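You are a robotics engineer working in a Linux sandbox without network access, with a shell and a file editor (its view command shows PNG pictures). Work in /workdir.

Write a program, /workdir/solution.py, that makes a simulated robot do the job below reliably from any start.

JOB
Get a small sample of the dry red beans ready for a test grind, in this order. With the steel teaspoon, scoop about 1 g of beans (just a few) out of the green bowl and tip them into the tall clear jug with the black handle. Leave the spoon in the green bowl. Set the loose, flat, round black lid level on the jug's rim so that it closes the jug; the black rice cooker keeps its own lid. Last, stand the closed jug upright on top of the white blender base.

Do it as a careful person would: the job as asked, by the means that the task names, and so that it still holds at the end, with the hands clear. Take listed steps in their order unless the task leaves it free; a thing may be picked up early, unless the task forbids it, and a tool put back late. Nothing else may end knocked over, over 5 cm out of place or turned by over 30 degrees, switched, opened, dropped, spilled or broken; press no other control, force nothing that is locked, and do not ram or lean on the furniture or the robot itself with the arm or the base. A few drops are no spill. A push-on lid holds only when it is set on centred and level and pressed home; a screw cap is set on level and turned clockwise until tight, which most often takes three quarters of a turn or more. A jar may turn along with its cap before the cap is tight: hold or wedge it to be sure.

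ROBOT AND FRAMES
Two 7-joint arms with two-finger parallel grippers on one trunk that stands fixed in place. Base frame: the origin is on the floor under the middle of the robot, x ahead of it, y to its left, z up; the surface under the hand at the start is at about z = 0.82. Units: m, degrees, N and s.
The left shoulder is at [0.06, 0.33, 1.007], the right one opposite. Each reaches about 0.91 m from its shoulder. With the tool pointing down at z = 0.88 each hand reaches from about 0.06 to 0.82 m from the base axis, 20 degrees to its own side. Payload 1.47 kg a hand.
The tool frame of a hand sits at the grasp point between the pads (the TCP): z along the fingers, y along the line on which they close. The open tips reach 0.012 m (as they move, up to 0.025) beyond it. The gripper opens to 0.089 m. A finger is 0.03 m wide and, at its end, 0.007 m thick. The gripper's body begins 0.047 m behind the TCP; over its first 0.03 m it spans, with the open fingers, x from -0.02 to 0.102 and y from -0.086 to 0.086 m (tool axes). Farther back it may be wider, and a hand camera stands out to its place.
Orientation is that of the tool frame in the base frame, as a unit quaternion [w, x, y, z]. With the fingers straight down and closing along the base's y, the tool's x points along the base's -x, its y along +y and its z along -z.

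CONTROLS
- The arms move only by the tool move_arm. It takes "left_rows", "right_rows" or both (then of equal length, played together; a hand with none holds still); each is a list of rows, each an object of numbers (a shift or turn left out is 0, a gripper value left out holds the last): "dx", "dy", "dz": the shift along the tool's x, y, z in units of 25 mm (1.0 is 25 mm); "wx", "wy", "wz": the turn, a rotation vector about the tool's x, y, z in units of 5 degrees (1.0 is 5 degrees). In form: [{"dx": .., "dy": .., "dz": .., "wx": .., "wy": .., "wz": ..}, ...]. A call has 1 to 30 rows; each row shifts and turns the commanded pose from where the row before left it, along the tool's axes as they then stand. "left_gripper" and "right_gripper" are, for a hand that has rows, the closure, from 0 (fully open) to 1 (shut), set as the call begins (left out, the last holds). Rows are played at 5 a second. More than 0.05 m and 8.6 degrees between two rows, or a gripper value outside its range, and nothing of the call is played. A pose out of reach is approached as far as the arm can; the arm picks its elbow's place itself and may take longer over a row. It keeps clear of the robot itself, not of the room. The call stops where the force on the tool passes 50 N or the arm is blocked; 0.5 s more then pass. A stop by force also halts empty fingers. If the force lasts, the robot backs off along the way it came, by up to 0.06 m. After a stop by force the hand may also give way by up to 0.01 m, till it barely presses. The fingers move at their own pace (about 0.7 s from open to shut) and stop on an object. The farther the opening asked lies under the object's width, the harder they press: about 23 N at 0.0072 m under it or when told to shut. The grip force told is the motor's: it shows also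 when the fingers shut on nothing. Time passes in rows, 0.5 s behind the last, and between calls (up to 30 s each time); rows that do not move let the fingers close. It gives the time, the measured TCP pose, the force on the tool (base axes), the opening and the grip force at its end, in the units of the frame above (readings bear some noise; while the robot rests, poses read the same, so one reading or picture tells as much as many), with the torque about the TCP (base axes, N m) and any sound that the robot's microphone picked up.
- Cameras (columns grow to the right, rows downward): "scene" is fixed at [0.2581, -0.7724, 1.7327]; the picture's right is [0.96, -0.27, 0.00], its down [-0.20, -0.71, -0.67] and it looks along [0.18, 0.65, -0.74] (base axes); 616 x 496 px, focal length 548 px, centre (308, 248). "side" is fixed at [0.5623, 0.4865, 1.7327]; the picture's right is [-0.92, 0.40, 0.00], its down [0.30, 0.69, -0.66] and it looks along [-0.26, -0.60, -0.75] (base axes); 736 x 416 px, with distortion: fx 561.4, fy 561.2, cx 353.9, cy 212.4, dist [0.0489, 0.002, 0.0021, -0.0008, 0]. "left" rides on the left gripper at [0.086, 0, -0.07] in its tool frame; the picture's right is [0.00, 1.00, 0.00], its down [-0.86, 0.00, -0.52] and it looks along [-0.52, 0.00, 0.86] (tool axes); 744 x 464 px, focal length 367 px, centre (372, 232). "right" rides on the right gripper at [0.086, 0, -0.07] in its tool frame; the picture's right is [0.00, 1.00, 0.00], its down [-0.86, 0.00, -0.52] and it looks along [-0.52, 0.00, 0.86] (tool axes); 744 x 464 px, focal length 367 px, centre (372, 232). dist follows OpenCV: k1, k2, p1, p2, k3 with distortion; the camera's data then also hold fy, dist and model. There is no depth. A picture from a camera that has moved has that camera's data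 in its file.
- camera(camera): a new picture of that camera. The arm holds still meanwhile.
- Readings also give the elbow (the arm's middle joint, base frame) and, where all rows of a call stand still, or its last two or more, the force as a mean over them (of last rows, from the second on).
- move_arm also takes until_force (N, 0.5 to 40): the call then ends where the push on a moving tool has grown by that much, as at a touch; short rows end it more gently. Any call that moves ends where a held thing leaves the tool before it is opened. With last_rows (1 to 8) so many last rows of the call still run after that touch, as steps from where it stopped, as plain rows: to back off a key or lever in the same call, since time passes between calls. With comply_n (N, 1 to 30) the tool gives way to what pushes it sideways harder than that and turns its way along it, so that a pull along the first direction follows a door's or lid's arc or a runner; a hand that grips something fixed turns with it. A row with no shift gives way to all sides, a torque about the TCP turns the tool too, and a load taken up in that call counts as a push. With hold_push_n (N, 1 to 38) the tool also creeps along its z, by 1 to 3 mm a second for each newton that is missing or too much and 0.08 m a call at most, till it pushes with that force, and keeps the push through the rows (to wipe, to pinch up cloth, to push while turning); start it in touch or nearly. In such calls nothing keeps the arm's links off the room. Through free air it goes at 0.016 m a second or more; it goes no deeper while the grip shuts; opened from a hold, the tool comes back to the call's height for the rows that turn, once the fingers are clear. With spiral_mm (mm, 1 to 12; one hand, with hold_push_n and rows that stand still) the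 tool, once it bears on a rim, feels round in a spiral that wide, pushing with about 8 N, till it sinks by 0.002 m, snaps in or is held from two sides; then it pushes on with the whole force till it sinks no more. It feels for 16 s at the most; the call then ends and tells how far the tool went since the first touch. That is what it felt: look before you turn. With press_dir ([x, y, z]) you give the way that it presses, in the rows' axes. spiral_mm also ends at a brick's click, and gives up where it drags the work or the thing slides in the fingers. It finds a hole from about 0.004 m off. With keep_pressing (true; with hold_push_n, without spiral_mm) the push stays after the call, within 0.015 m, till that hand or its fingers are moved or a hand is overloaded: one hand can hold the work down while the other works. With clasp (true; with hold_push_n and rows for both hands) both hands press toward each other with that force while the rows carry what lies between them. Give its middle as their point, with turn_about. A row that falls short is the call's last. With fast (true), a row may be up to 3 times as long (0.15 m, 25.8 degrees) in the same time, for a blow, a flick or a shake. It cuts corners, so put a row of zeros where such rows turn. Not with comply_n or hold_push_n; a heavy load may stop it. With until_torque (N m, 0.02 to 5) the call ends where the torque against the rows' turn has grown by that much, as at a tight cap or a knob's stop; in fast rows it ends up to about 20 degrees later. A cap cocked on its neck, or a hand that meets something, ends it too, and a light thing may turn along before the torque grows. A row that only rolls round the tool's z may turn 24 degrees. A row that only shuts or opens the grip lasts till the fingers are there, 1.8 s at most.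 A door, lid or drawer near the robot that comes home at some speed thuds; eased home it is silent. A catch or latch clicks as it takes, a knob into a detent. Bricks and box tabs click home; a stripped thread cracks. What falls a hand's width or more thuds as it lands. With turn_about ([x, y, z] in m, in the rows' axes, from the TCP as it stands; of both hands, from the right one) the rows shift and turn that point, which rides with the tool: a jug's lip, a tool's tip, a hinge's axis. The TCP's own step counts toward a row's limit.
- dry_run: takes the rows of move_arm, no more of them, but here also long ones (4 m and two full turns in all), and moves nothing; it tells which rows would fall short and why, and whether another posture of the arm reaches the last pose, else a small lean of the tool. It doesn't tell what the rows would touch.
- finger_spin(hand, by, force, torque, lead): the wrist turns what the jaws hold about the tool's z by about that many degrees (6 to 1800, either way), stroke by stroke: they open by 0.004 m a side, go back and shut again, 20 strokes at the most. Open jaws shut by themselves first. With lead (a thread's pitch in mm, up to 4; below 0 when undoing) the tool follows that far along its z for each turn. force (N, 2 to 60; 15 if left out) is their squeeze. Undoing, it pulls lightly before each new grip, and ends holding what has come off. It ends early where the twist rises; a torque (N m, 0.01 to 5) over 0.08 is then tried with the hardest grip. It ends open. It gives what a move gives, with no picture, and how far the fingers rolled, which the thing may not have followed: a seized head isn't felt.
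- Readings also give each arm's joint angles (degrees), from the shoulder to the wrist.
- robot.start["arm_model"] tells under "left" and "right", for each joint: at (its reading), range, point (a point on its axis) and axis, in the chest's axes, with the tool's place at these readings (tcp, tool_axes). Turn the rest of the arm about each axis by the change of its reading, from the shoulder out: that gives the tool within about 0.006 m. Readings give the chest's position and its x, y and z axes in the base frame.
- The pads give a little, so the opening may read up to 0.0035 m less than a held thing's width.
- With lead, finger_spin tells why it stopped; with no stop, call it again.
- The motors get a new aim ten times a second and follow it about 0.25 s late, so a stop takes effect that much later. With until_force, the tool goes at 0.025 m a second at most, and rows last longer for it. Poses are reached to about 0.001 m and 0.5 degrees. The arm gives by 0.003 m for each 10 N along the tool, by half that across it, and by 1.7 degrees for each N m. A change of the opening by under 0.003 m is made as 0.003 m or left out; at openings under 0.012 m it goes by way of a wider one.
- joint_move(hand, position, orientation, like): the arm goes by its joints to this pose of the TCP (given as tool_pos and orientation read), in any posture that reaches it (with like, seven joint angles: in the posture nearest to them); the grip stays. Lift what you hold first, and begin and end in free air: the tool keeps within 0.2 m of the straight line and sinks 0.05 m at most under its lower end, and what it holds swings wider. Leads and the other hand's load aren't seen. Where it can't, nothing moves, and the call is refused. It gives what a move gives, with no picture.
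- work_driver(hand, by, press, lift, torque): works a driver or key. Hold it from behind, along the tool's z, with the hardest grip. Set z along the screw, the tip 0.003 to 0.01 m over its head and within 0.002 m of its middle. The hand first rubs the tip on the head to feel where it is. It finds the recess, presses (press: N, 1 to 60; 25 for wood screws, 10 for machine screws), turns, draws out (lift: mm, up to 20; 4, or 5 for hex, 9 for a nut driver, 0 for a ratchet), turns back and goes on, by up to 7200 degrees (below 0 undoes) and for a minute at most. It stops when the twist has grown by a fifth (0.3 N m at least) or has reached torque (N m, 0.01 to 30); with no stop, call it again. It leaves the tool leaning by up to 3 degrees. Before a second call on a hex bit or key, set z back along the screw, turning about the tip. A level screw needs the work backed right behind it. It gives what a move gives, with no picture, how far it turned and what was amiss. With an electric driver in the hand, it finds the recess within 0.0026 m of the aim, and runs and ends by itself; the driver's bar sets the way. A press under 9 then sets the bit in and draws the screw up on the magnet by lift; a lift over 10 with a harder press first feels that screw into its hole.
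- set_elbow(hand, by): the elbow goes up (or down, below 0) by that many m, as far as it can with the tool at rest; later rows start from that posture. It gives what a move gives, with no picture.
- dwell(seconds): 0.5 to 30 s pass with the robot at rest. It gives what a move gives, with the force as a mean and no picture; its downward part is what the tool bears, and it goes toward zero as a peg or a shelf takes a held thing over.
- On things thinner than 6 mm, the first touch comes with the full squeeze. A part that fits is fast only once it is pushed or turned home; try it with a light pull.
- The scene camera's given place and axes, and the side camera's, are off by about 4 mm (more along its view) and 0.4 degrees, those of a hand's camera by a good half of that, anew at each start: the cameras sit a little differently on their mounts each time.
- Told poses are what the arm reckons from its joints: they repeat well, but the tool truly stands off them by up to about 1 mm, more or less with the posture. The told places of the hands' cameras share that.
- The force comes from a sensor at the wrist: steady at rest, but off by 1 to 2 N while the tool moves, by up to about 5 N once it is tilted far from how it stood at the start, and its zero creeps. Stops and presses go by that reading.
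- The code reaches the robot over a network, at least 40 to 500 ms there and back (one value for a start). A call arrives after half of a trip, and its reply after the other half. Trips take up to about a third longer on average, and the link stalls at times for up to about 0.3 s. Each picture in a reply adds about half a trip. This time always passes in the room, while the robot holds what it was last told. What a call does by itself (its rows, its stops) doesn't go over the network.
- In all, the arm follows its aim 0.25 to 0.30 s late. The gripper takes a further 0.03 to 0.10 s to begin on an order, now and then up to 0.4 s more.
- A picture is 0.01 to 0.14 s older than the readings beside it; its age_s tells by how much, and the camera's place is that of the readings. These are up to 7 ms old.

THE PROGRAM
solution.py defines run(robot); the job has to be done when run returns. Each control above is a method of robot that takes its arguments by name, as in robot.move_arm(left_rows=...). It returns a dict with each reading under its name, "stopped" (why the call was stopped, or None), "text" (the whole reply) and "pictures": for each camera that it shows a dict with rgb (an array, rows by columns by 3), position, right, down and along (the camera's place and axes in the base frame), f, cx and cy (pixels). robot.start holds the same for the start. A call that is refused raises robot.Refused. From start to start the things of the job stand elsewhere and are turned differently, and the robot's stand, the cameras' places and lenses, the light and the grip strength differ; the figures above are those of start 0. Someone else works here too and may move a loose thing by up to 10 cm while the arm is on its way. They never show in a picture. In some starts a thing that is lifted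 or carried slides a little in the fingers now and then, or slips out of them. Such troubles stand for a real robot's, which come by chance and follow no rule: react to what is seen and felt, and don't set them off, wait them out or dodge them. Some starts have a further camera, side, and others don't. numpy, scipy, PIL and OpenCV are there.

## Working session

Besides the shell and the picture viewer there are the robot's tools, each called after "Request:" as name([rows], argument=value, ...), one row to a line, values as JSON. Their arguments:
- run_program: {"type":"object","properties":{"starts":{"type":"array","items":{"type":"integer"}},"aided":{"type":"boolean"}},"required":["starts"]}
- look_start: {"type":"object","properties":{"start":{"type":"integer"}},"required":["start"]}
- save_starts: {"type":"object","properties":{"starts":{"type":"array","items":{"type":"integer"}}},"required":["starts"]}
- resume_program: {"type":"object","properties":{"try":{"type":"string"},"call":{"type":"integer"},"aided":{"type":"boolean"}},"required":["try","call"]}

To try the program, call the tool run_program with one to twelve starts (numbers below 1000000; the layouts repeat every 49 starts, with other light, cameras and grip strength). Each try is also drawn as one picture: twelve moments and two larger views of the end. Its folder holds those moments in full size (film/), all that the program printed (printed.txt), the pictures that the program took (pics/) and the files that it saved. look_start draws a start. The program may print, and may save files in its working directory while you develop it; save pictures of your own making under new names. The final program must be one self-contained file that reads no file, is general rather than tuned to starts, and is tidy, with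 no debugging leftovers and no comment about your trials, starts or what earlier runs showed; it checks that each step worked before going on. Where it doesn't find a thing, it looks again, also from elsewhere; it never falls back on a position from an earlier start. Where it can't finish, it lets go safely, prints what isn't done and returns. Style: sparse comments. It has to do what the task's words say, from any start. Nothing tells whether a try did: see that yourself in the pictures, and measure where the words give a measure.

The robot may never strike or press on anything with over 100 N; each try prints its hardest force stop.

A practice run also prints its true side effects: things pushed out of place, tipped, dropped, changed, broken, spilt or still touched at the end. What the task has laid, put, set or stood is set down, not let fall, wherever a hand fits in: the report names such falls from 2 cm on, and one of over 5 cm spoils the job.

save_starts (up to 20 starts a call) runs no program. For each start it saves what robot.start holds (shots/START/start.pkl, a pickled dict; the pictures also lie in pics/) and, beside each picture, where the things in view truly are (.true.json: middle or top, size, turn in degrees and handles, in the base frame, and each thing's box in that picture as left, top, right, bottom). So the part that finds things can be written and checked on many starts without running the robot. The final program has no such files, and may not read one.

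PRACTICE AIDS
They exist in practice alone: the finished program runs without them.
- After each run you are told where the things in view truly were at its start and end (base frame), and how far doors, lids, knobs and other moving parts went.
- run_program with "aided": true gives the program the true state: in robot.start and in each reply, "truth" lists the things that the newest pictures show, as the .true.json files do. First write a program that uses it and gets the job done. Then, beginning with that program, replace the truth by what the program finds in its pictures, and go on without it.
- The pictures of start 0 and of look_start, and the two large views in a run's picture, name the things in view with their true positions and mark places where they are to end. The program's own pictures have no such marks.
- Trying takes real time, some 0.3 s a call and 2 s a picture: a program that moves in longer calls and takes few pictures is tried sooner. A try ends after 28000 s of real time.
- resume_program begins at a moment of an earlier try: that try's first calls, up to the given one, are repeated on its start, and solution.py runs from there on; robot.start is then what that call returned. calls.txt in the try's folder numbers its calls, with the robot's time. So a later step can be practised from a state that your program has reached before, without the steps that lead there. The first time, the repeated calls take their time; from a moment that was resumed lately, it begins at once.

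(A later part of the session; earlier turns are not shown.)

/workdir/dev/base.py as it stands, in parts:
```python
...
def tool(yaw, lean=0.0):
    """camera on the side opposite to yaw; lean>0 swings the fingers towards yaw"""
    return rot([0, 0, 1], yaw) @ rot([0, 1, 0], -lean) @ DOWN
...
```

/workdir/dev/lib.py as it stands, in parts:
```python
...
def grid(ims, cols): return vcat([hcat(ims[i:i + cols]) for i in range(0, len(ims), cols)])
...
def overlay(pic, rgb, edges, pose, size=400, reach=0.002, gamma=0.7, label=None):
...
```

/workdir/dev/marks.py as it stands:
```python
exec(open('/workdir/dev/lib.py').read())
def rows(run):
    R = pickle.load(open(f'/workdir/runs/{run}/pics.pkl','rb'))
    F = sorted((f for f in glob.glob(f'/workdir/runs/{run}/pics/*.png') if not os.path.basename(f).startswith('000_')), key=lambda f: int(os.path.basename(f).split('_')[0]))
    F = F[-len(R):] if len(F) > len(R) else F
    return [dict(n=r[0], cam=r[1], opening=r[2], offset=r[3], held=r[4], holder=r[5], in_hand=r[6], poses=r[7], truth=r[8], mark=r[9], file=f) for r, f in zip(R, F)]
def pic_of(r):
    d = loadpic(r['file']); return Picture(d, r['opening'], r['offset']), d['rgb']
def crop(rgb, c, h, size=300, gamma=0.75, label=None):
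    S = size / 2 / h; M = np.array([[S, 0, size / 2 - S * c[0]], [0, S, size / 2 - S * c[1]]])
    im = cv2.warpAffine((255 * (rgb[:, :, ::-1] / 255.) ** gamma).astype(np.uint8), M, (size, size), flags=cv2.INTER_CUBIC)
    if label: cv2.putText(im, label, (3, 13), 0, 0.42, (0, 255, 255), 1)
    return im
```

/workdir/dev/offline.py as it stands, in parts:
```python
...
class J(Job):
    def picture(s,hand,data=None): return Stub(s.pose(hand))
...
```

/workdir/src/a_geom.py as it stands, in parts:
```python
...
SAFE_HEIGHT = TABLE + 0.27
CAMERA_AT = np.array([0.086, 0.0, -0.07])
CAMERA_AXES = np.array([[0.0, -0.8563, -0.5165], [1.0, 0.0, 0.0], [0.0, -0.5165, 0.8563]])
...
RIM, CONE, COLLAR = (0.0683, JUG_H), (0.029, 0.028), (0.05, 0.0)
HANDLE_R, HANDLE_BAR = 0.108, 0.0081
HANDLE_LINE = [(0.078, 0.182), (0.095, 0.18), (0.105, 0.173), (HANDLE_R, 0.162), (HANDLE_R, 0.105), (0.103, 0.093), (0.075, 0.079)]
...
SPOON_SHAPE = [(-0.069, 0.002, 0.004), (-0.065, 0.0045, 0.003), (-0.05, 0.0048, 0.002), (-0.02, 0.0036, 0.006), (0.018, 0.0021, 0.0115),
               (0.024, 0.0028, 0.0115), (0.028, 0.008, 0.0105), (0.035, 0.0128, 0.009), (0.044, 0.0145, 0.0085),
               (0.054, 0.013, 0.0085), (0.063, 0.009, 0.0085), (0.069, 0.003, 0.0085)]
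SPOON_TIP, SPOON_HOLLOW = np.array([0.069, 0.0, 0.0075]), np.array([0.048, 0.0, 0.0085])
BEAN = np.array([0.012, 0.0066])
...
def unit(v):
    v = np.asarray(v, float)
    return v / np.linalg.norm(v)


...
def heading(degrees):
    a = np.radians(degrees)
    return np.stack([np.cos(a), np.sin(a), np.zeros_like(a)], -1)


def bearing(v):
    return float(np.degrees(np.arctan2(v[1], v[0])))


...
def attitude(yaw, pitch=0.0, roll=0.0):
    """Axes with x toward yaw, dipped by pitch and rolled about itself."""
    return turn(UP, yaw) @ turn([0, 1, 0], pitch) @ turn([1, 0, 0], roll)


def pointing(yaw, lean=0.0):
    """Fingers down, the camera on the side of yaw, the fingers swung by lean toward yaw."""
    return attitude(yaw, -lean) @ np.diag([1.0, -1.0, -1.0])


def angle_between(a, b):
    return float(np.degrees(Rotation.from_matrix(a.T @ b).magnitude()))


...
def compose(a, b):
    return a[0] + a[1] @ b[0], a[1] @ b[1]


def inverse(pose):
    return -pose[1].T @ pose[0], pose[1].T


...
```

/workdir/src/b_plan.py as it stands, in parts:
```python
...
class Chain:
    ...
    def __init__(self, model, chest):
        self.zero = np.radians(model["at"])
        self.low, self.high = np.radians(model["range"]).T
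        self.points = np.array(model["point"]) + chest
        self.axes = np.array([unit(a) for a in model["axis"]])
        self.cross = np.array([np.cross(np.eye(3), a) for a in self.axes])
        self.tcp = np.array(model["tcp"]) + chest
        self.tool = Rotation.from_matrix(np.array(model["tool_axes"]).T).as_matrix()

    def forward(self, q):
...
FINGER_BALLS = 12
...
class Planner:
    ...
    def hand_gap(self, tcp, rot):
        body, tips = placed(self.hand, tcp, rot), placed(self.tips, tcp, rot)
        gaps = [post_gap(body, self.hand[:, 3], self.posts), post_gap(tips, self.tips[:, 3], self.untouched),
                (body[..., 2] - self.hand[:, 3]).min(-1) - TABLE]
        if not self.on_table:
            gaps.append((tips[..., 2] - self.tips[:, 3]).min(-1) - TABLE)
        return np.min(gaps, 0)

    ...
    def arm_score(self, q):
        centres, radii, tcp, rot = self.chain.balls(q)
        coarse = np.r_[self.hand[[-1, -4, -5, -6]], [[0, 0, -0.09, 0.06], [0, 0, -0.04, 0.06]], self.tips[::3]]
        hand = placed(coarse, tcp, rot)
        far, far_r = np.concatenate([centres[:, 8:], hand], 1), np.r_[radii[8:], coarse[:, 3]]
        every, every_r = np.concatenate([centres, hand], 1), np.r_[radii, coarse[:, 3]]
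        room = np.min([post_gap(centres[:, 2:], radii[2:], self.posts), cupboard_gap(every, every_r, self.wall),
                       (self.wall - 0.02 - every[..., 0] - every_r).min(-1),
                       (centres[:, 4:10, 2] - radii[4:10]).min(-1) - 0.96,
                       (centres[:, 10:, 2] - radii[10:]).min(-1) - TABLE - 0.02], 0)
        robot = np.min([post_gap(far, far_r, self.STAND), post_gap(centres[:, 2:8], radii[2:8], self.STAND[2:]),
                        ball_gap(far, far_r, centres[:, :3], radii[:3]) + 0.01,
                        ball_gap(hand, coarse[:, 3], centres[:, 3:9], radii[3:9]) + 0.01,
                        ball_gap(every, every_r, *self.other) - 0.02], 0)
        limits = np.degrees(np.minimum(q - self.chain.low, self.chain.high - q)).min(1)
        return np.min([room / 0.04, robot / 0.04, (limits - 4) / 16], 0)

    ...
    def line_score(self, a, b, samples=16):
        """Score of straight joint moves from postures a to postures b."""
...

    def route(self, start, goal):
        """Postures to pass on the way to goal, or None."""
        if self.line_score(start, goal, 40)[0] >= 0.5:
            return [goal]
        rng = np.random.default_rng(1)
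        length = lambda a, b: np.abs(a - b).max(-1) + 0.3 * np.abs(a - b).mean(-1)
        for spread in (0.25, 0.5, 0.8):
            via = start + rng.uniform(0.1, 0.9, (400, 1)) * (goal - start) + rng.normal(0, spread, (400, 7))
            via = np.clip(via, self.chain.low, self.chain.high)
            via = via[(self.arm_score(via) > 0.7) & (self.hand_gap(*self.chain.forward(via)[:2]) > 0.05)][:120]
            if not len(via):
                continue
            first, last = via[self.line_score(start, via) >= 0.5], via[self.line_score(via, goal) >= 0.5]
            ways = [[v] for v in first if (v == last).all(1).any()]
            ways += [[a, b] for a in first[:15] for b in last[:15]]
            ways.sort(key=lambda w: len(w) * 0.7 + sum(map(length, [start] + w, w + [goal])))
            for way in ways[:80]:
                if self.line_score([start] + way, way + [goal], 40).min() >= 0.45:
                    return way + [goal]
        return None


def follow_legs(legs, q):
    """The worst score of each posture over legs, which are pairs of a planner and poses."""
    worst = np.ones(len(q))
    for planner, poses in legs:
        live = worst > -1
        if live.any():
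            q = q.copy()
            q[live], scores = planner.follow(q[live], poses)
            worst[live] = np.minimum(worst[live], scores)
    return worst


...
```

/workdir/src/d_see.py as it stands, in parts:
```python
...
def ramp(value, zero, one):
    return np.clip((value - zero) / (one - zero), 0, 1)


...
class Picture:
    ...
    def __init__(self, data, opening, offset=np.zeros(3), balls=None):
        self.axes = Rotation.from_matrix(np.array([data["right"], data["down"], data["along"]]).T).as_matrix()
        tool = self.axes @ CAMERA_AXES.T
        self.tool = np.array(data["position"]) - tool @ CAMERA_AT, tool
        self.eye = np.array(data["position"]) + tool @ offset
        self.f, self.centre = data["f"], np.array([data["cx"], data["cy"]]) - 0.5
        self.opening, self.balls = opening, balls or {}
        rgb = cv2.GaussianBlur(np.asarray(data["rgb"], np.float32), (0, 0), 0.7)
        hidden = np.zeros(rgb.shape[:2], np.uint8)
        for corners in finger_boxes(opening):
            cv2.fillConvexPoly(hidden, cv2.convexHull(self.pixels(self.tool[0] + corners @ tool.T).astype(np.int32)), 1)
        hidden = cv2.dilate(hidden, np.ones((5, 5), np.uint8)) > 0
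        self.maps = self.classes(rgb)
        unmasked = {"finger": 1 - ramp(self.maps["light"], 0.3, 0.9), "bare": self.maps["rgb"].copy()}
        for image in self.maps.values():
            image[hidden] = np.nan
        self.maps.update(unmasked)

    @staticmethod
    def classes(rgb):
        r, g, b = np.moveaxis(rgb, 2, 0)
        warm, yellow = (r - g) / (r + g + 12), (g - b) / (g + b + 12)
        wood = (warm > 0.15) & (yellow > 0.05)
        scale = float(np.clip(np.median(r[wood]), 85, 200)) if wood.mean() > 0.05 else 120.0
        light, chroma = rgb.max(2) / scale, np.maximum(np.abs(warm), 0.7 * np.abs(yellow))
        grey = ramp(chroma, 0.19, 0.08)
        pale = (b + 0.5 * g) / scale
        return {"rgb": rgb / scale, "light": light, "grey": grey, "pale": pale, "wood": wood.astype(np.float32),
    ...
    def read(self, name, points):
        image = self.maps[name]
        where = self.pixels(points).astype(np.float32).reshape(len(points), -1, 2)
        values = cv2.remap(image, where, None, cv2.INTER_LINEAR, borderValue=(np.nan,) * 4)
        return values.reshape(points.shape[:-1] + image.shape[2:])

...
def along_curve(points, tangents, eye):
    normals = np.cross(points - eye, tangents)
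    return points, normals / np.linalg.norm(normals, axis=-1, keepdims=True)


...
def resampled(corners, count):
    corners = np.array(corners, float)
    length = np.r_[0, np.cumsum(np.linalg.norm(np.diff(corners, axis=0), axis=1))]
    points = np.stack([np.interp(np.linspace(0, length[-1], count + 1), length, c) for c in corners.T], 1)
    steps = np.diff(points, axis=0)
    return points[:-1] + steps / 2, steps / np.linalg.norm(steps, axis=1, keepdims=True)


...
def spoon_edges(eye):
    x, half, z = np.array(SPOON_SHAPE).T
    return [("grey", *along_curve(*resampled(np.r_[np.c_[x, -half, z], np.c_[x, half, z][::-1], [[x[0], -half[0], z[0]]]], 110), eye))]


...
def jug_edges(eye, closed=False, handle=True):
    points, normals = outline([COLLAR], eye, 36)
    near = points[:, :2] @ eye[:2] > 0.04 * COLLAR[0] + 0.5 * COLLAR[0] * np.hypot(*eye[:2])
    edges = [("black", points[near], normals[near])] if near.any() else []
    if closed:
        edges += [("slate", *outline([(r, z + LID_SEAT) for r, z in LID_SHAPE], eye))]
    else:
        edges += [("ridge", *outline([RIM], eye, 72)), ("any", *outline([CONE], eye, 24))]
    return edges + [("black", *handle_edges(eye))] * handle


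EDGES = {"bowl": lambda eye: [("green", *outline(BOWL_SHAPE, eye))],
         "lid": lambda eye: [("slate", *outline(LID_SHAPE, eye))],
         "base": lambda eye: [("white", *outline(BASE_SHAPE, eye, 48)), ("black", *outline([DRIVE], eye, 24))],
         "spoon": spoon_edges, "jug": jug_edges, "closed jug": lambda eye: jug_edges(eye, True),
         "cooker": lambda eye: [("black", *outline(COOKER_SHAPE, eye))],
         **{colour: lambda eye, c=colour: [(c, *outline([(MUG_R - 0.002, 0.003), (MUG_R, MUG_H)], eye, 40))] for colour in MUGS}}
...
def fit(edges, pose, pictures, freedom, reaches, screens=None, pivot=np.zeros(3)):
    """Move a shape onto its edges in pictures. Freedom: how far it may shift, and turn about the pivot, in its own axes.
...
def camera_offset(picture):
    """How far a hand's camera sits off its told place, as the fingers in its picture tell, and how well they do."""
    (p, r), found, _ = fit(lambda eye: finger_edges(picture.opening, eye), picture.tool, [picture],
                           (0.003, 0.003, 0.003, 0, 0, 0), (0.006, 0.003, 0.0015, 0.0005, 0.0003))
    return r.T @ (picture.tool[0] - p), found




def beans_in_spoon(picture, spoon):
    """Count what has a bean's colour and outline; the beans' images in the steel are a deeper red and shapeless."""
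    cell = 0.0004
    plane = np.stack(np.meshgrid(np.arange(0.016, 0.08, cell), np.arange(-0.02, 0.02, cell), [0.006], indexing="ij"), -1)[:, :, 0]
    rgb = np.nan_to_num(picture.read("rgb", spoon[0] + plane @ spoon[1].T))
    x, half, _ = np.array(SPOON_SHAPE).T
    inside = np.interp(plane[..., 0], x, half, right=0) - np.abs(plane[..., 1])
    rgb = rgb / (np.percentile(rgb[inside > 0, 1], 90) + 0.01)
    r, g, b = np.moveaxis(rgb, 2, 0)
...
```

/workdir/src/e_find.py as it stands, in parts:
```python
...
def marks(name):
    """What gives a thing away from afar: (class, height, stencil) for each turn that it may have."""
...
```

```bash
cd /workdir && cat > tmp/t8.py <<'E'
exec(open('/workdir/dev/marks.py').read())
def pit(r): return Rotation.from_matrix(r).as_euler('ZYX',degrees=True)
def any_edges(eye): return [('any',p,n) for k,p,n in spoon_edges(eye)]
for run in sys.argv[1:]:
  ih=None; R=[r for r in rows(run) if r['held']=='spoon' and r['cam']==r['holder']]
  R=R[6:] if run.endswith('1') else R
  for r in R:
    p,rgb=pic_of(r)
    if ih is None:
        w=compose(p.tool,r['in_hand']); ih=compose(inverse(p.tool),(w[0],attitude(pit(w[1])[0])))
    nom=compose(p.tool,ih); t=r['truth'].get('teaspoon',{})
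    out=[]
    for E,re in ((EDGES['spoon'],(0.006,0.003,0.0015,0.0008,0.0005)),):
        pose,f,s=fit(E,nom,[p],(0.004,0.001,0.0003,0.2,0.15,0.03),re,pivot=np.array([0.002,0,0.009]))
        d=compose(inverse(nom),pose); out.append(f'{pit(d[1])[1]:5.1f} dx={d[0][0]*1000:4.1f} f={f:.2f}')
        pose,f,s=fit(any_edges,pose,[p],(0.004,0.001,0.0003,0.2,0.15,0.03),(0.0008,0.0005,0.0005),pivot=np.array([0.002,0,0.009]))
        d=compose(inverse(nom),pose); out.append(f'{pit(d[1])[1]:5.1f} dx={d[0][0]*1000:4.1f} f={f:.2f}')
    y,pp,ro=pit(nom[1])
    print(run[-1],r['n'],r['mark'] or '-',f'nom {pp:5.1f} {ro:4.0f} true {t.get("tilt")} => {np.sign(pp)*t.get("tilt",np.nan)-pp:5.1f} |',*out)
E
python3 tmp/t8.py 014_start1 014_start3
```

```text
1 72 - nom   0.0   -0 true 49 =>   0.0 |  -5.0 dx= 0.2 f=0.03  -4.7 dx=-0.5 f=0.40
1 75 - nom   0.0    0 true 49 =>  49.0 |  -6.0 dx= 0.2 f=0.21  -5.6 dx= 0.5 f=0.40
1 79 raw nom -45.3   -0 true 1 =>  44.3 |   2.0 dx= 0.5 f=0.26   1.3 dx= 1.1 f=0.86
1 81 count nom -53.1   -0 true 7 =>  46.1 |  -0.5 dx= 0.2 f=0.40  -0.5 dx= 0.2 f=0.63
1 82 - nom -53.2   -0 true 7 =>  46.2 |  -0.5 dx= 0.3 f=0.31  -1.2 dx= 1.2 f=0.63
1 85 - nom -53.1   -0 true 7 =>  46.1 |  -0.4 dx= 0.3 f=0.38  -0.5 dx= 1.0 f=0.85
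1 88 over nom -53.6   -0 true 8 =>  45.6 |  -0.3 dx= 0.0 f=0.29   0.4 dx=-0.8 f=0.83
1 91 tipped nom  20.6   61 true 87 =>  66.4 |  -1.5 dx=-0.0 f=0.06  -2.0 dx= 0.8 f=0.35
1 94 injug nom -41.9  -28 true 18 =>  23.9 |   0.6 dx= 0.1 f=0.11   0.8 dx= 0.3 f=0.47
1 96 - nom   0.8   -0 true 47 =>  46.2 |  -0.0 dx=-0.0 f=0.00   0.3 dx= 0.2 f=0.53
1 99 - nom   0.8   -0 true 47 =>  46.2 |   2.8 dx= 0.3 f=0.06   2.6 dx= 0.2 f=0.46
1 102 - nom   0.8   -0 true 47 =>  46.2 |  -7.2 dx= 0.3 f=0.18  -7.3 dx= 0.5 f=0.46
1 106 raw nom -42.9    1 true 4 =>  38.9 |  -2.8 dx= 0.3 f=0.29  -2.3 dx=-0.1 f=0.87
1 108 count nom -51.6    0 true 8 =>  43.6 |  -2.1 dx= 0.4 f=0.41  -1.7 dx=-0.2 f=0.90
1 113 - nom   2.9    0 true 47 =>  44.1 |   1.1 dx= 0.1 f=0.03   1.6 dx=-1.1 f=0.67
1 116 - nom   2.7    0 true 47 =>  44.3 |  -1.6 dx= 0.1 f=0.06  -1.0 dx=-0.3 f=0.87
1 119 - nom   3.1    0 true 47 =>  43.9 |  -0.7 dx=-0.0 f=0.06  -0.3 dx=-1.2 f=0.49
1 123 raw nom -40.1   -0 true 3 =>  37.1 |   3.4 dx=-0.1 f=0.34   3.1 dx= 0.3 f=0.85
1 125 count nom -48.6   -0 true 8 =>  40.6 |  -1.0 dx= 0.1 f=0.26  -0.7 dx=-0.3 f=0.77
1 130 - nom   5.7   -0 true 47 =>  41.3 |  -0.1 dx=-0.1 f=0.17   0.6 dx=-1.8 f=0.81
1 133 - nom   5.7   -0 true 47 =>  41.3 |  -1.6 dx= 0.0 f=0.06  -0.9 dx= 0.1 f=0.74
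1 136 - nom   5.2   -0 true 46 =>  40.8 |  -1.0 dx=-0.0 f=0.03  -0.8 dx= 0.3 f=0.54
1 140 raw nom -37.6   -2 true 3 =>  34.6 |   8.0 dx= 0.5 f=0.36   9.7 dx=-0.4 f=0.95
1 142 count nom -45.6   -2 true 6 =>  39.6 |   0.8 dx= 0.2 f=0.19   1.0 dx=-0.1 f=0.87
1 147 - nom   8.1   -1 true 48 =>  39.9 |   1.0 dx=-0.4 f=0.09   0.1 dx=-0.7 f=0.69
1 150 - nom   8.2   -1 true 48 =>  39.8 |  -4.8 dx= 0.1 f=0.03  -5.0 dx=-0.1 f=0.80
1 153 - nom   8.7   -1 true 49 =>  40.3 |  -1.3 dx=-0.1 f=0.12  -1.9 dx= 0.3 f=0.56
1 157 raw nom -35.1   -2 true 2 =>  33.1 |   7.1 dx= 0.2 f=0.44   8.0 dx= 0.1 f=0.87
1 159 count nom -43.5   -2 true 7 =>  36.5 |   0.1 dx=-0.1 f=0.34   0.3 dx= 0.4 f=0.68
1 160 - nom -43.6   -2 true 7 =>  36.6 |  -0.3 dx= 0.3 f=0.31   0.5 dx=-0.4 f=0.76
1 163 - nom -43.6   -2 true 7 =>  36.6 |   1.4 dx= 0.0 f=0.34   1.5 dx=-0.1 f=0.60
1 166 over nom -43.1   -2 true 6 =>  37.1 |   0.2 dx= 0.0 f=0.11  -0.2 dx=-0.6 f=0.46
1 169 tipped nom  36.6   -1 true 73 =>  36.4 |  -0.6 dx= 0.1 f=0.06  -0.6 dx=-0.3 f=0.55
1 172 injug nom -33.3   22 true 21 =>  12.3 |   0.4 dx= 0.1 f=0.03   1.1 dx=-0.2 f=0.68
1 174 - nom  10.6   -1 true 47 =>  36.4 |  -1.8 dx=-0.3 f=0.14  -1.5 dx=-1.5 f=0.66
1 177 - nom  10.6   -1 true 47 =>  36.4 |  -0.1 dx= 0.1 f=0.00   0.9 dx= 0.2 f=0.68
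1 180 - nom  10.8   -2 true 48 =>  37.2 |   1.8 dx=-0.2 f=0.11   2.6 dx=-1.3 f=0.44
3 25 - nom   0.0    0 true 0 =>   0.0 |  -2.0 dx= 0.4 f=0.78  -1.8 dx= 0.6 f=1.00
3 27 - nom  47.6    1 true 52 =>   4.4 |   3.0 dx=-0.2 f=0.82   2.9 dx=-0.2 f=1.00
3 30 - nom  48.0    1 true 52 =>   4.0 |   3.7 dx=-0.1 f=0.96   3.8 dx=-0.1 f=0.98
3 33 - nom  48.3    1 true 53 =>   4.7 |   2.1 dx=-0.3 f=0.91   3.1 dx=-0.2 f=1.00
3 37 raw nom  -1.2    2 true 4 =>  -2.8 |   0.9 dx=-0.2 f=0.90   1.1 dx=-0.5 f=1.00
3 39 count nom  -8.8    1 true 8 =>   0.8 |   1.0 dx=-0.1 f=0.83   1.4 dx= 0.0 f=0.98
3 40 - nom  -8.9    1 true 8 =>   0.9 |   1.0 dx=-0.1 f=0.81   1.4 dx= 0.0 f=1.00
3 43 - nom  -8.9    1 true 8 =>   0.9 |   0.0 dx=-0.1 f=0.83   0.8 dx= 0.1 f=1.00
3 46 over nom  -8.8    2 true 8 =>   0.8 |   1.0 dx=-1.2 f=0.18   1.9 dx=-0.1 f=1.00
3 49 tipped nom  70.9    0 true 73 =>   2.1 |   1.4 dx= 0.6 f=0.11   1.3 dx=-0.1 f=1.00
3 52 injug nom  -1.0  -19 true 16 => -15.0 |   1.2 dx=-0.4 f=0.29   1.6 dx=-0.3 f=0.96
3 55 - nom  45.4    1 true 50 =>   4.6 |   2.4 dx=-0.3 f=0.84   2.4 dx=-0.3 f=1.00
3 58 - nom  44.7    1 true 51 =>   6.3 |   2.3 dx=-0.4 f=0.98   2.5 dx=-0.3 f=1.00
3 61 - nom  45.1    0 true 51 =>   5.9 |   2.5 dx=-0.6 f=0.93   3.3 dx=-0.5 f=1.00
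3 65 raw nom  -2.2   -0 true 4 =>  -1.8 |   0.2 dx=-0.4 f=0.87  -0.7 dx=-0.1 f=0.98
3 67 count nom -10.3   -0 true 5 =>   5.3 |   0.3 dx=-0.3 f=0.93   0.2 dx=-0.3 f=1.00
3 73 - nom  43.8   -1 true 52 =>   8.2 |   3.3 dx=-0.8 f=0.78   4.2 dx=-0.9 f=1.00
3 76 - nom  44.0   -1 true 52 =>   8.0 |   3.9 dx=-0.8 f=0.84   4.7 dx=-0.7 f=1.00
3 79 - nom  44.0   -1 true 53 =>   9.0 |   4.4 dx=-0.8 f=0.98   5.7 dx=-0.8 f=1.00
3 83 raw nom  -4.5   -1 true 2 =>   2.5 |   0.3 dx=-0.4 f=0.83   0.9 dx=-0.6 f=1.00
3 85 count nom -11.7   -1 true 6 =>   5.7 |   0.2 dx=-0.5 f=0.83   0.5 dx=-0.5 f=0.98
3 90 - nom  42.5   -1 true 53 =>  10.5 |   5.2 dx=-1.4 f=0.82   6.5 dx=-1.4 f=1.00
3 93 - nom  42.1   -2 true 53 =>  10.9 |   5.9 dx=-1.1 f=1.00   6.5 dx=-1.4 f=1.00
3 96 - nom  42.1   -2 true 53 =>  10.9 |   4.2 dx=-1.3 f=1.00   5.7 dx=-1.2 f=1.00
3 100 raw nom  -4.4   -1 true 3 =>   1.4 |  -1.0 dx=-0.2 f=0.96  -0.5 dx=-0.2 f=0.98
3 102 count nom -12.2   -1 true 6 =>   6.2 |  -0.9 dx=-0.4 f=0.96  -1.5 dx=-0.3 f=1.00
3 108 - nom  41.7   -1 true 56 =>  14.3 |   8.8 dx=-2.4 f=1.00   9.8 dx=-2.5 f=1.00
3 111 - nom  42.0   -1 true 56 =>  14.0 |   8.8 dx=-2.4 f=1.00  10.6 dx=-2.4 f=1.00
3 114 - nom  42.1   -1 true 56 =>  13.9 |   8.2 dx=-2.5 f=0.98  10.6 dx=-2.3 f=1.00
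3 118 raw nom  -8.0   -1 true 2 =>   6.0 |   1.4 dx=-0.9 f=0.76   2.9 dx=-1.4 f=0.98
3 120 count nom -15.2   -1 true 5 =>  10.2 |   1.5 dx=-1.3 f=0.59   2.5 dx=-1.3 f=1.00
3 121 - nom -15.2   -1 true 5 =>  10.2 |   1.7 dx=-1.2 f=0.55   2.6 dx=-1.4 f=1.00
3 124 - nom -15.2   -1 true 5 =>  10.2 |   1.7 dx=-1.2 f=0.63   2.7 dx=-1.5 f=0.98
3 127 over nom -15.4   -1 true 5 =>  10.4 |  -2.5 dx=-2.6 f=0.21  -0.3 dx=-2.6 f=0.98
3 130 tipped nom  64.4   -2 true 74 =>   9.6 |   3.1 dx=-1.4 f=0.56   4.4 dx=-1.5 f=1.00
3 133 injug nom  -6.9  -21 true 19 => -12.1 |   1.8 dx=-1.0 f=0.50   4.0 dx=-1.4 f=1.00
3 136 - nom  38.7   -2 true 52 =>  13.3 |   7.0 dx=-2.2 f=1.00   8.0 dx=-2.3 f=1.00
3 139 - nom  38.2   -1 true 52 =>  13.8 |   7.2 dx=-2.2 f=0.98   8.5 dx=-2.2 f=1.00
3 142 - nom  38.8   -1 true 53 =>  14.2 |   6.3 dx=-2.2 f=0.98   8.7 dx=-2.1 f=1.00
```

```bash
cd /workdir && cat > tmp/t9.py <<'E'
exec(open('/workdir/dev/marks.py').read())
def pit(r): return Rotation.from_matrix(r).as_euler('ZYX',degrees=True)
ims=[]
for run in sys.argv[1:]:
  ih=None; R=[r for r in rows(run) if r['held']=='spoon' and r['cam']==r['holder']]
  for r in R:
    p,rgb=pic_of(r)
    if ih is None:
        w=compose(p.tool,r['in_hand']); ih=compose(inverse(p.tool),(w[0],attitude(pit(w[1])[0])))
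    nom=compose(p.tool,ih); t=r['truth'].get('teaspoon',{})
    y,pp,ro=pit(nom[1])
    if abs(ro)>5 or not t: continue
    Rt=attitude(t['yaw'],np.sign(pp)*t['tilt'],0); pt=np.array(t['centre'])-Rt@[0,0,0.007]
    d=compose(inverse(nom),(pt,Rt))
    print(r['n'],r['mark'] or '-',(d[0]*1000).round(1),pit(d[1]).round(1),t.get('foot_top_z'), r['opening'])
    if r['n'] in (25,33,39,114,120): ims+= [overlay(p,rgb,EDGES['spoon'],q,size=420,reach=0.001,label=f"{r['n']} {l}")[:330,70:350] for q,l in ((nom,'nom'),((pt,Rt),'true'))]
cv2.imwrite('tmp/m.png',grid(ims[0::2]+ims[1::2],5))
E
python3 tmp/t9.py 014_start3
```

```text
25 - [-0.6  0.5 -0.1] [-0.  0. -0.] [1.063, 1.078] 0.0069
27 - [-2.3 -1.  -0.4] [ 0.7  4.5 -2. ] [1.031, 1.151] 0.0069
30 - [-2.6 -1.1 -0.6] [ 0.3  4.  -1.1] [0.962, 1.082] 0.0069
33 - [-2.6 -1.6 -0.9] [ 0.5  4.7 -2.2] [0.891, 1.012] 0.0069
37 raw [-1.8 -0.7 -0.1] [ 0.6 -2.8 -1.6] [0.896, 0.915] 0.0069
39 count [-2.3 -0.9  0. ] [ 0.5  0.8 -1.3] [0.909, 0.941] 0.0069
40 - [-2.1 -1.1  0.1] [-0.5  0.9 -1.5] [0.909, 0.941] 0.0069
43 - [-1.8 -0.2  0.2] [-0.5  0.9 -1.5] [1.052, 1.084] 0.0069
46 over [-0.9 -1.4  0. ] [-0.2  0.8 -1.7] [1.051, 1.083] 0.0069
49 tipped [-1.1 -1.5  0.1] [-0.2  2.1  0.5] [1.008, 1.146] 0.0069
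55 - [-3.1 -1.3 -0.2] [-0.2  4.6 -0.9] [1.034, 1.151] 0.0069
58 - [-3.3 -1.5  1. ] [-0.1  6.3 -0.8] [0.964, 1.082] 0.0064
61 - [-2.9 -1.3  1.7] [-0.2  5.9 -0.3] [0.893, 1.012] 0.0064
65 raw [-1.6 -0.8  2.6] [ 0.4 -1.8  0.2] [0.896, 0.919] 0.0064
67 count [-2.5 -0.9  2. ] [-0.5  5.3  0.4] [0.914, 0.94] 0.0064
73 - [-1.6  0.6  2.5] [-0.2  8.2  1.7] [1.032, 1.151] 0.0064
76 - [-1.7 -0.1  2.5] [-0.3  8.   1. ] [0.963, 1.082] 0.0064
79 - [-1.8 -0.4  3. ] [0.4 9.  0.3] [0.891, 1.012] 0.0064
83 raw [0.4 0.9 2.5] [0.3 2.5 1.2] [0.899, 0.918] 0.0064
85 count [0.1 1.  3.2] [-0.4  5.7  0.8] [0.914, 0.941] 0.0064
90 - [-4.  -0.9  2.8] [-0.2 10.5  1.7] [1.034, 1.153] 0.0064
93 - [-3.4 -1.3  2.9] [ 0.1 10.9  1.8] [0.963, 1.082] 0.0064
96 - [-3.8 -1.9  2.4] [ 0.1 10.9  1.8] [0.894, 1.013] 0.0064
100 raw [-2.1 -1.2  3.6] [-0.6  1.4  0.7] [0.899, 0.919] 0.0064
102 count [-2.1 -0.8  3.9] [-0.5  6.2  0.7] [0.914, 0.943] 0.0064
108 - [-4.3  0.2  2.5] [-0.7 14.3  2.2] [1.031, 1.155] 0.0064
111 - [-4.2 -0.2  2.3] [-0.6 14.   2.3] [0.961, 1.085] 0.0064
114 - [-4.8 -0.2  1.8] [-0.6 14.   2.2] [0.891, 1.015] 0.0064
118 raw [-3.7  0.1  3.2] [0.2 6.  1.4] [0.898, 0.918] 0.0064
120 count [-3.6  0.1  3.9] [ 0.4 10.2  1.5] [0.915, 0.942] 0.0064
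121 - [-3.6  0.1  4. ] [ 0.4 10.2  1.5] [0.915, 0.942] 0.0064
124 - [-4.1 -0.5  3.3] [ 0.4 10.2  1.5] [1.057, 1.084] 0.0064
127 over [-3.5 -1.1  3.9] [ 0.5 10.4  1.5] [1.058, 1.086] 0.0064
130 tipped [-3.8 -0.8  3. ] [-0.2  9.6  3.6] [1.009, 1.147] 0.0064
136 - [-4.8 -0.4  3.7] [-0.2 13.3  2.5] [1.034, 1.154] 0.0064
139 - [-4.2 -0.8  3.6] [-0.1 13.8  2. ] [0.965, 1.083] 0.0064
142 - [-4.7 -1.   3.2] [ 0.1 14.2  1.4] [0.894, 1.013] 0.0064
```

View /workdir/tmp/m.png

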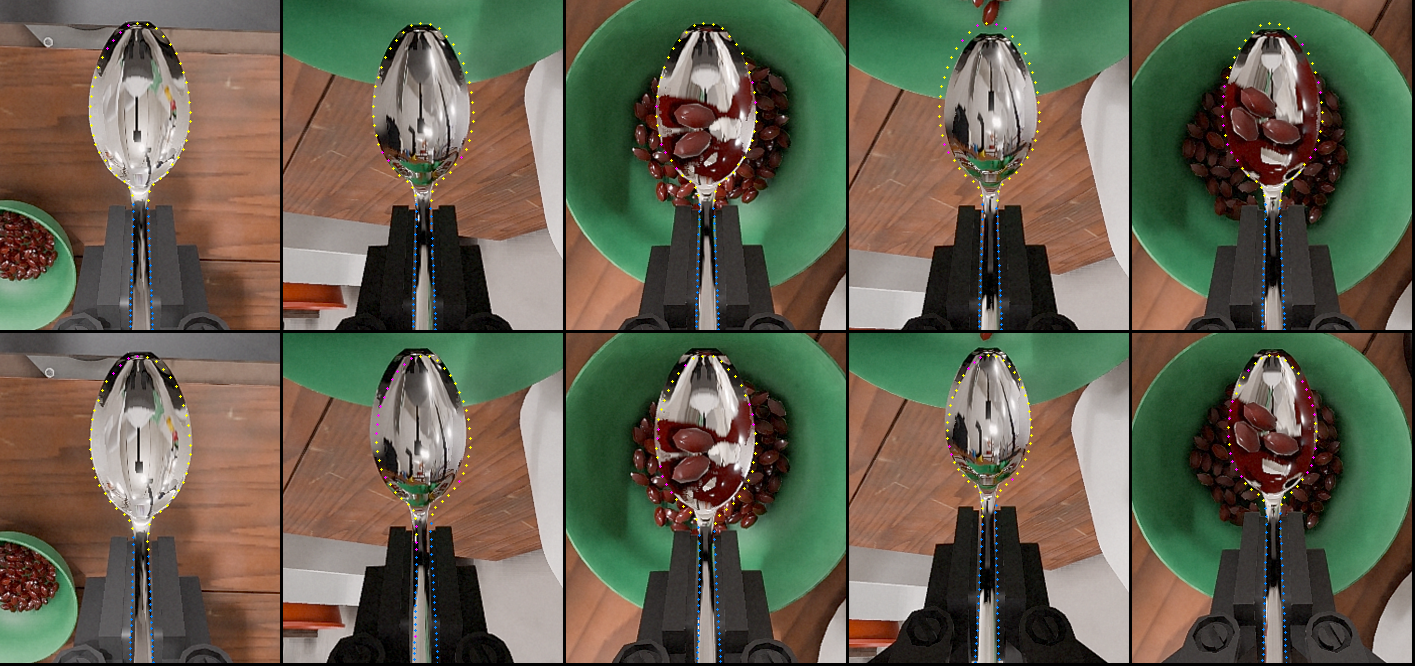

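```bash
cd /workdir && cat tmp/t3.py | head -30; grep -rh "left the\|leaves\|slipp" runs/*/log.txt runs/*/calls.txt 2>/dev/null | cut -c1-260 | head -3; cat > tmp/t8.py <<'E'
exec(open('/workdir/dev/marks.py').read())
def pit(r): return Rotation.from_matrix(r).as_euler('ZYX',degrees=True)
data=[]
for run in sys.argv[1:]:
  R=[r for r in rows(run) if r['held']=='spoon' and r['cam']==r['holder']]
  for r in R:
    p,rgb=pic_of(r); nom=compose(p.tool,r['in_hand']); t=r['truth'].get('teaspoon',{}); y,pp,ro=pit(nom[1])
    if not t or abs(ro)>5 or not (40<pp<55): continue
    Rt=attitude(t['yaw'],t['tilt'],0); pt=np.array(t['centre'])-Rt@[0,0,0.007]
    data.append((run[-1],p,nom,(pt+Rt@SPOON_TIP)[2],t['tilt']))
for grow in (0,0.0002,0.0004):
  for fr in ((0.004,0.001,0.0003,0.2,0.15,0.03),(0.004,0.001,0.001,0.2,0.15,0.03)):
    E=lambda eye:[(k,P+grow*N,N) for k,P,N in spoon_edges(eye)]
    res={}
    for s,p,nom,tz,tt in data:
        pose,f,_=fit(E,nom,[p],fr,(0.006,0.003,0.0015,0.0008,0.0005),pivot=np.array([0.008,0,0.009]))
        res.setdefault(s,[]).append((1000*((pose[0]+pose[1]@SPOON_TIP)[2]-tz),pit(pose[1])[1]-tt,f))
    print(grow,fr[2],*[f'{s}: tip {np.mean(v,0)[0]:.1f}±{np.std(v,0)[0]:.1f} pitch {np.mean(v,0)[1]:.1f}±{np.std(v,0)[1]:.1f} f {np.mean(v,0)[2]:.2f} |' for s,v in res.items()])
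E
python3 tmp/t8.py 014_start1 014_start3
```

```text
exec(open('/workdir/dev/marks.py').read())
GRIP=np.array([HANDLE_R,0,0.133])
ims=[]
for run in sys.argv[1:]:
    R=rows(run); ih=None
    for i,r in enumerate(R):
        if r['held']!='closed jug' or r['cam']!=r['holder']: continue
        p,rgb=pic_of(r); ih=ih or r['in_hand']
        t=r['truth']; 
        pose,f,s=fit(EDGES['closed jug'],compose(p.tool,ih),[p],(0.002,0.002,0.003,0.1,0.1,0.1),(0.01,0.006,0.003,0.002,0.001),pivot=GRIP)
        ih=compose(inverse(p.tool),pose)
        lid=pose[0]+pose[1][:,2]*(LID_SEAT+0.0195)
        print(r['n'],f'{f:.2f} {s:.2f}',pose[0],f'yaw {bearing(pose[1][:,0]):.0f} tilt {np.degrees(np.arccos(pose[1][2,2])):.1f}','c',pose[0]+pose[1]@[0.025,0,0.103],'true',t['blender jug']['centre'],t['blender jug']['yaw'],t['blender jug'].get('tilt'),'lid',lid,t.get('blender lid',{}).get('centre'))
        ims.append(overlay(p,rgb,EDGES['closed jug'],pose,size=400,label=f"{r['n']}"))
cv2.imwrite('tmp/m.png',grid(ims[:12],4))
  [15] 24.9 move_ l n=3  p=[0.2402, 0.1193, 0.8792] z=[0.04, 0.34, -0.94] w=0.0/22.9 F=[0.1, 0.2, 0.3] T=[-0.05, 0.02, 0.0] q=[58, -18, 1, 149, -13, 65, 150]  stopped in row 3 (left hand): the held thing left the tool; the commanded pose is now the measured on
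0 0.0003 1: tip 2.1±0.9 pitch -4.1±1.4 f 0.66 | 3: tip 0.9±0.7 pitch -4.1±1.7 f 0.93 |
0 0.001 1: tip 2.1±0.9 pitch -4.0±1.3 f 0.67 | 3: tip 0.9±0.7 pitch -4.2±1.6 f 0.93 |
0.0002 0.0003 1: tip 1.3±0.7 pitch -2.9±0.9 f 0.68 | 3: tip -0.4±0.7 pitch -2.3±1.6 f 0.94 |
0.0002 0.001 1: tip 1.3±0.7 pitch -2.8±0.9 f 0.68 | 3: tip -0.3±0.7 pitch -2.4±1.6 f 0.94 |
0.0004 0.0003 1: tip 0.4±1.0 pitch -1.6±0.9 f 0.69 | 3: tip -1.5±0.8 pitch -0.6±1.6 f 0.94 |
0.0004 0.001 1: tip 0.4±1.0 pitch -1.6±0.9 f 0.70 | 3: tip -1.5±0.8 pitch -0.7±1.6 f 0.94 |
```

```bash
cd /workdir && cp -r src tmp/src_v1 && python3 - <<'E'
import re
def sub(path, old, new, count=1):
    s=open(path).read(); assert old in s, (path, old[:60]); open(path,'w').write(s.replace(old,new,count))
A,B,D='src/a_geom.py','src/b_plan.py','src/d_see.py'
sub(A,'''CAMERA_AT = np.array([0.086, 0.0, -0.07])''','''CAMERA_AT, CAMERA_TILT = np.array([0.086, 0.0, -0.07]), 31.1''')
sub(A,'''HANDLE_R, HANDLE_BAR = 0.108, 0.0081''','''HANDLE_R, HANDLE_BAR, HANDLE_GRIP = 0.108, 0.0081, np.array([0.108, 0.0, 0.133])''')
sub(A,'''SPOON_TIP, SPOON_HOLLOW = np.array([0.069, 0.0, 0.0075]), np.array([0.048, 0.0, 0.0085])''',
'''SPOON_TIP, SPOON_HOLLOW, SPOON_GRIP = np.array([[0.069, 0.0, 0.0075], [0.048, 0.0, 0.0085], [0.008, 0.0, 0.009]])''')
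sub(A,'''def angle_between(a, b):''','''def viewpoint(eye, target):
    """The tool's pose that has its camera at the eye, looking at the target."""
    back = eye - target
    r = pointing(bearing(back), CAMERA_TILT - np.degrees(np.arctan2(np.hypot(*back[:2]), back[2])))
    return eye - r @ CAMERA_AT, r


def tilt(pose):
    return float(np.degrees(np.arccos(min(pose[1][2, 2], 1.0))))


def angle_between(a, b):''')
sub(B,'''        self.low, self.high = np.radians(model["range"]).T
''','''        self.low, self.high = np.radians(model["range"]).T
        self.low[5] = 0.0  # a wrist bent back brings the camera near the forearm
''')
sub(B,'''        coarse = np.r_[self.hand[[-1, -4, -5, -6]], [[0, 0, -0.09, 0.06], [0, 0, -0.04, 0.06]], self.tips[::3]]
''','''        coarse = np.r_[self.hand[[-1, -4, -5, -6]], [[0, 0, -0.09, 0.06], [0, 0, -0.04, 0.06]], self.tips[::3]]
        unladen = len(radii) + 6 + FINGER_BALLS // 3
''')
sub(B,'''(self.wall - 0.02 - every[..., 0] - every_r).min(-1),''','''(self.wall - 0.02 - every[..., 0] - every_r)[:, :unladen].min(-1),''')
s=open(B).read(); i=s.index('    def route('); j=s.index('def follow_legs')
s=s[:i]+'''    def route(self, start, goal, refused):
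        """Postures to pass on the way to goal, not beginning with one that was refused; or None."""
        fresh = lambda q: all(np.abs(q - old).max() > 0.3 for old in refused)
        if fresh(goal) and self.line_score(start, goal, 40)[0] >= 0.5:
            return [goal]
        rng = np.random.default_rng(len(refused))
        length = lambda a, b: np.abs(a - b).max(-1) + 0.3 * np.abs(a - b).mean(-1)
        for spread in (0.25, 0.5, 0.8):
            via = start + rng.uniform(0.1, 0.9, (400, 1)) * (goal - start) + rng.normal(0, spread, (400, 7))
            via = np.clip(via, self.chain.low, self.chain.high)
            tcp, rot = self.chain.forward(via)[:2]
            via = via[(self.arm_score(via) > 0.7) & (self.hand_gap(tcp, rot) > 0.05) & (tcp[:, 2] < 1.45)][:120]
            if not len(via):
                continue
            first, last = via[self.line_score(start, via) >= 0.5], via[self.line_score(via, goal) >= 0.5]
            first = list(filter(fresh, first))
            ways = [[v] for v in first if (v == last).all(1).any()]
            ways += [[a, b] for a in first[:15] for b in last[:15]]
            ways.sort(key=lambda w: len(w) * 0.7 + sum(map(length, [start] + w, w + [goal])))
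            for way in ways[:80]:
                if self.line_score([start] + way, way + [goal], 40).min() >= 0.45:
                    return way + [goal]
        return None


'''+s[j:]
open(B,'w').write(s)

sub(D,'''        self.eye = np.array(data["position"]) + tool @ offset
''','''        self.correct(offset)
''')
sub(D,'''    @staticmethod
    def classes(rgb):''','''    def correct(self, offset):
        self.offset, self.eye = offset, self.tool[0] + self.tool[1] @ (CAMERA_AT + offset)

    @staticmethod
    def classes(rgb):''')
sub(D,'''    return [("grey", *along_curve(*resampled(np.r_[np.c_[x, -half, z], np.c_[x, half, z][::-1], [[x[0], -half[0], z[0]]]], 110), eye))]''',
'''    points, normals = along_curve(*resampled(np.r_[np.c_[x, -half, z], np.c_[x, half, z][::-1], [[x[0], -half[0], z[0]]]], 110), eye)
    return [("grey", points + 0.00025 * normals, normals)]''')
sub(D,'''    near = points[:, :2] @ eye[:2] > 0.04 * COLLAR[0] + 0.5 * COLLAR[0] * np.hypot(*eye[:2])''',
'''    near = points[:, :2] @ unit(eye[:2]) > COLLAR[0] * ((0.1 if closed else 0.5) + 0.04 / np.hypot(*eye[:2]))''')
sub(D,'''    return r.T @ (picture.tool[0] - p), found




''','''    return picture.offset + r.T @ (picture.tool[0] - p), found


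''')
s=open(D).read(); i=s.index('def beans_in_spoon')
s=s[:i]+'''def level_grid(xs, ys, height):
    return np.stack(np.meshgrid(xs, ys, [height], indexing="ij"), -1)[:, :, 0]


def beans_in_spoon(picture, spoon):
    """Count what has a bean's colour and outline; the beans' images in the steel are a deeper red and shapeless."""
    cell = 0.0004
    plane = level_grid(np.arange(0.016, 0.08, cell), np.arange(-0.02, 0.02, cell), 0.006)
    rgb = np.nan_to_num(picture.read("rgb", spoon[0] + plane @ spoon[1].T))
    x, half, _ = np.array(SPOON_SHAPE).T
    inside = np.interp(plane[..., 0], x, half, right=0) - np.abs(plane[..., 1])
    rgb = rgb / (np.percentile(rgb[inside > 0, 1], 90) + 0.01)
    r, g, b = np.moveaxis(rgb, 2, 0)
    warm, hue = (r - g) / (r + g + 0.03), (g - b) / (np.abs(r - b) + 0.02)
    coloured = (ramp(warm, 0.1, 0.22) * ramp(warm, 0.7, 0.55) * ramp(g, 0.06, 0.12) * ramp(hue, 0.42, 0.3)).astype(np.float32)
    slopes = np.stack(np.gradient(np.log(rgb + 0.06), axis=(0, 1)), -1)
    rims = {a: cv2.dilate(ramp(np.abs(slopes @ heading(a)[:2]).sum(2), 0.1, 0.45), np.ones((2, 2))) for a in range(0, 180, 15)}
    span = level_grid(*[np.arange(-16, 17) * cell] * 2, 0)[..., :2]
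    around = heading(np.arange(0, 360, 15))[:, :2]
    shapes, outlined = [], []
    for yaw in rims:
        axes = attitude(yaw)[:2, :2]
        shapes.append((np.linalg.norm(span @ axes / BEAN * 2, axis=2) < 1).astype(np.float32))
        spots, normals = np.round((around * BEAN / 2) @ axes.T / cell).astype(int), (around / BEAN) @ axes.T
        outlined.append(np.mean([np.roll(rims[round(bearing(n) / 15) % 12 * 15], -spot, (0, 1)) for spot, n in zip(spots, normals)], 0))
    outlined = np.array(outlined) * ramp(inside, 0.0005, 0.0045)
    BEANMAP(coloured, rgb * 1.6)  #DEV
    for count in range(12):
        score = np.array([cv2.filter2D(coloured, -1, shape / shape.sum()) for shape in shapes]).clip(0) * outlined
        which, row, column = np.unravel_index(score.argmax(), score.shape)
        BEANMAP(score.max(), (which, row, column))  #DEV
        if score.max() < 0.56:
            break
        middle = np.zeros_like(coloured)
        middle[row, column] = 1
        coloured[cv2.filter2D(middle, -1, shapes[which]) > 0.5] = -0.5
    return count


def beans_show_in_jug(picture, jug):
    """Whether there is red round the cone on the jug's floor, as seen from above."""
    plane = level_grid(*[np.arange(-0.045, 0.045, 0.0005)] * 2, 0.028)
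    r, g, b = np.moveaxis(np.nan_to_num(picture.read("rgb", jug + plane)), 2, 0)
    red = ((r - g) / (r + g + 0.05) > 0.12) & (g - b < 0.35 * (r - b)) & (np.linalg.norm(plane[..., :2], axis=2) < 0.043)
    BEANMAP(red, np.stack([r, g, b], 2))  #DEV
    return red.sum() * 0.0005 ** 2 > 0.2 * BEAN.prod()


'''
open(D,'w').write(s)
E
cat > tmp/t10.py <<'E'
exec(open('/workdir/dev/marks.py').read())
got=[]
def BEANMAP(*a): got.append(a)
ims=[]
for run in sys.argv[1:]:
    for r in rows(run):
        if r['mark']=='injug':
            p,rgb=pic_of(r); got.clear(); ok=beans_show_in_jug(p,r['poses']['jug'][0]); red,im=got[0]
            im=(255*np.clip(im[:,:,::-1]*0.7,0,1)**0.7).astype(np.uint8); im2=im.copy(); im2[red]=(0,255,255)
            im=np.vstack([im,im2]); cv2.putText(im,f"{run.split('start')[1]} {red.sum()*0.0005**2/BEAN.prod():.2f}",(2,11),0,0.45,(0,255,255),1); ims.append(im)
cv2.imwrite('tmp/m.png',grid(ims,8))
E
python3 tmp/t10.py 014_start1 014_start3
```

```text
(no output)
```

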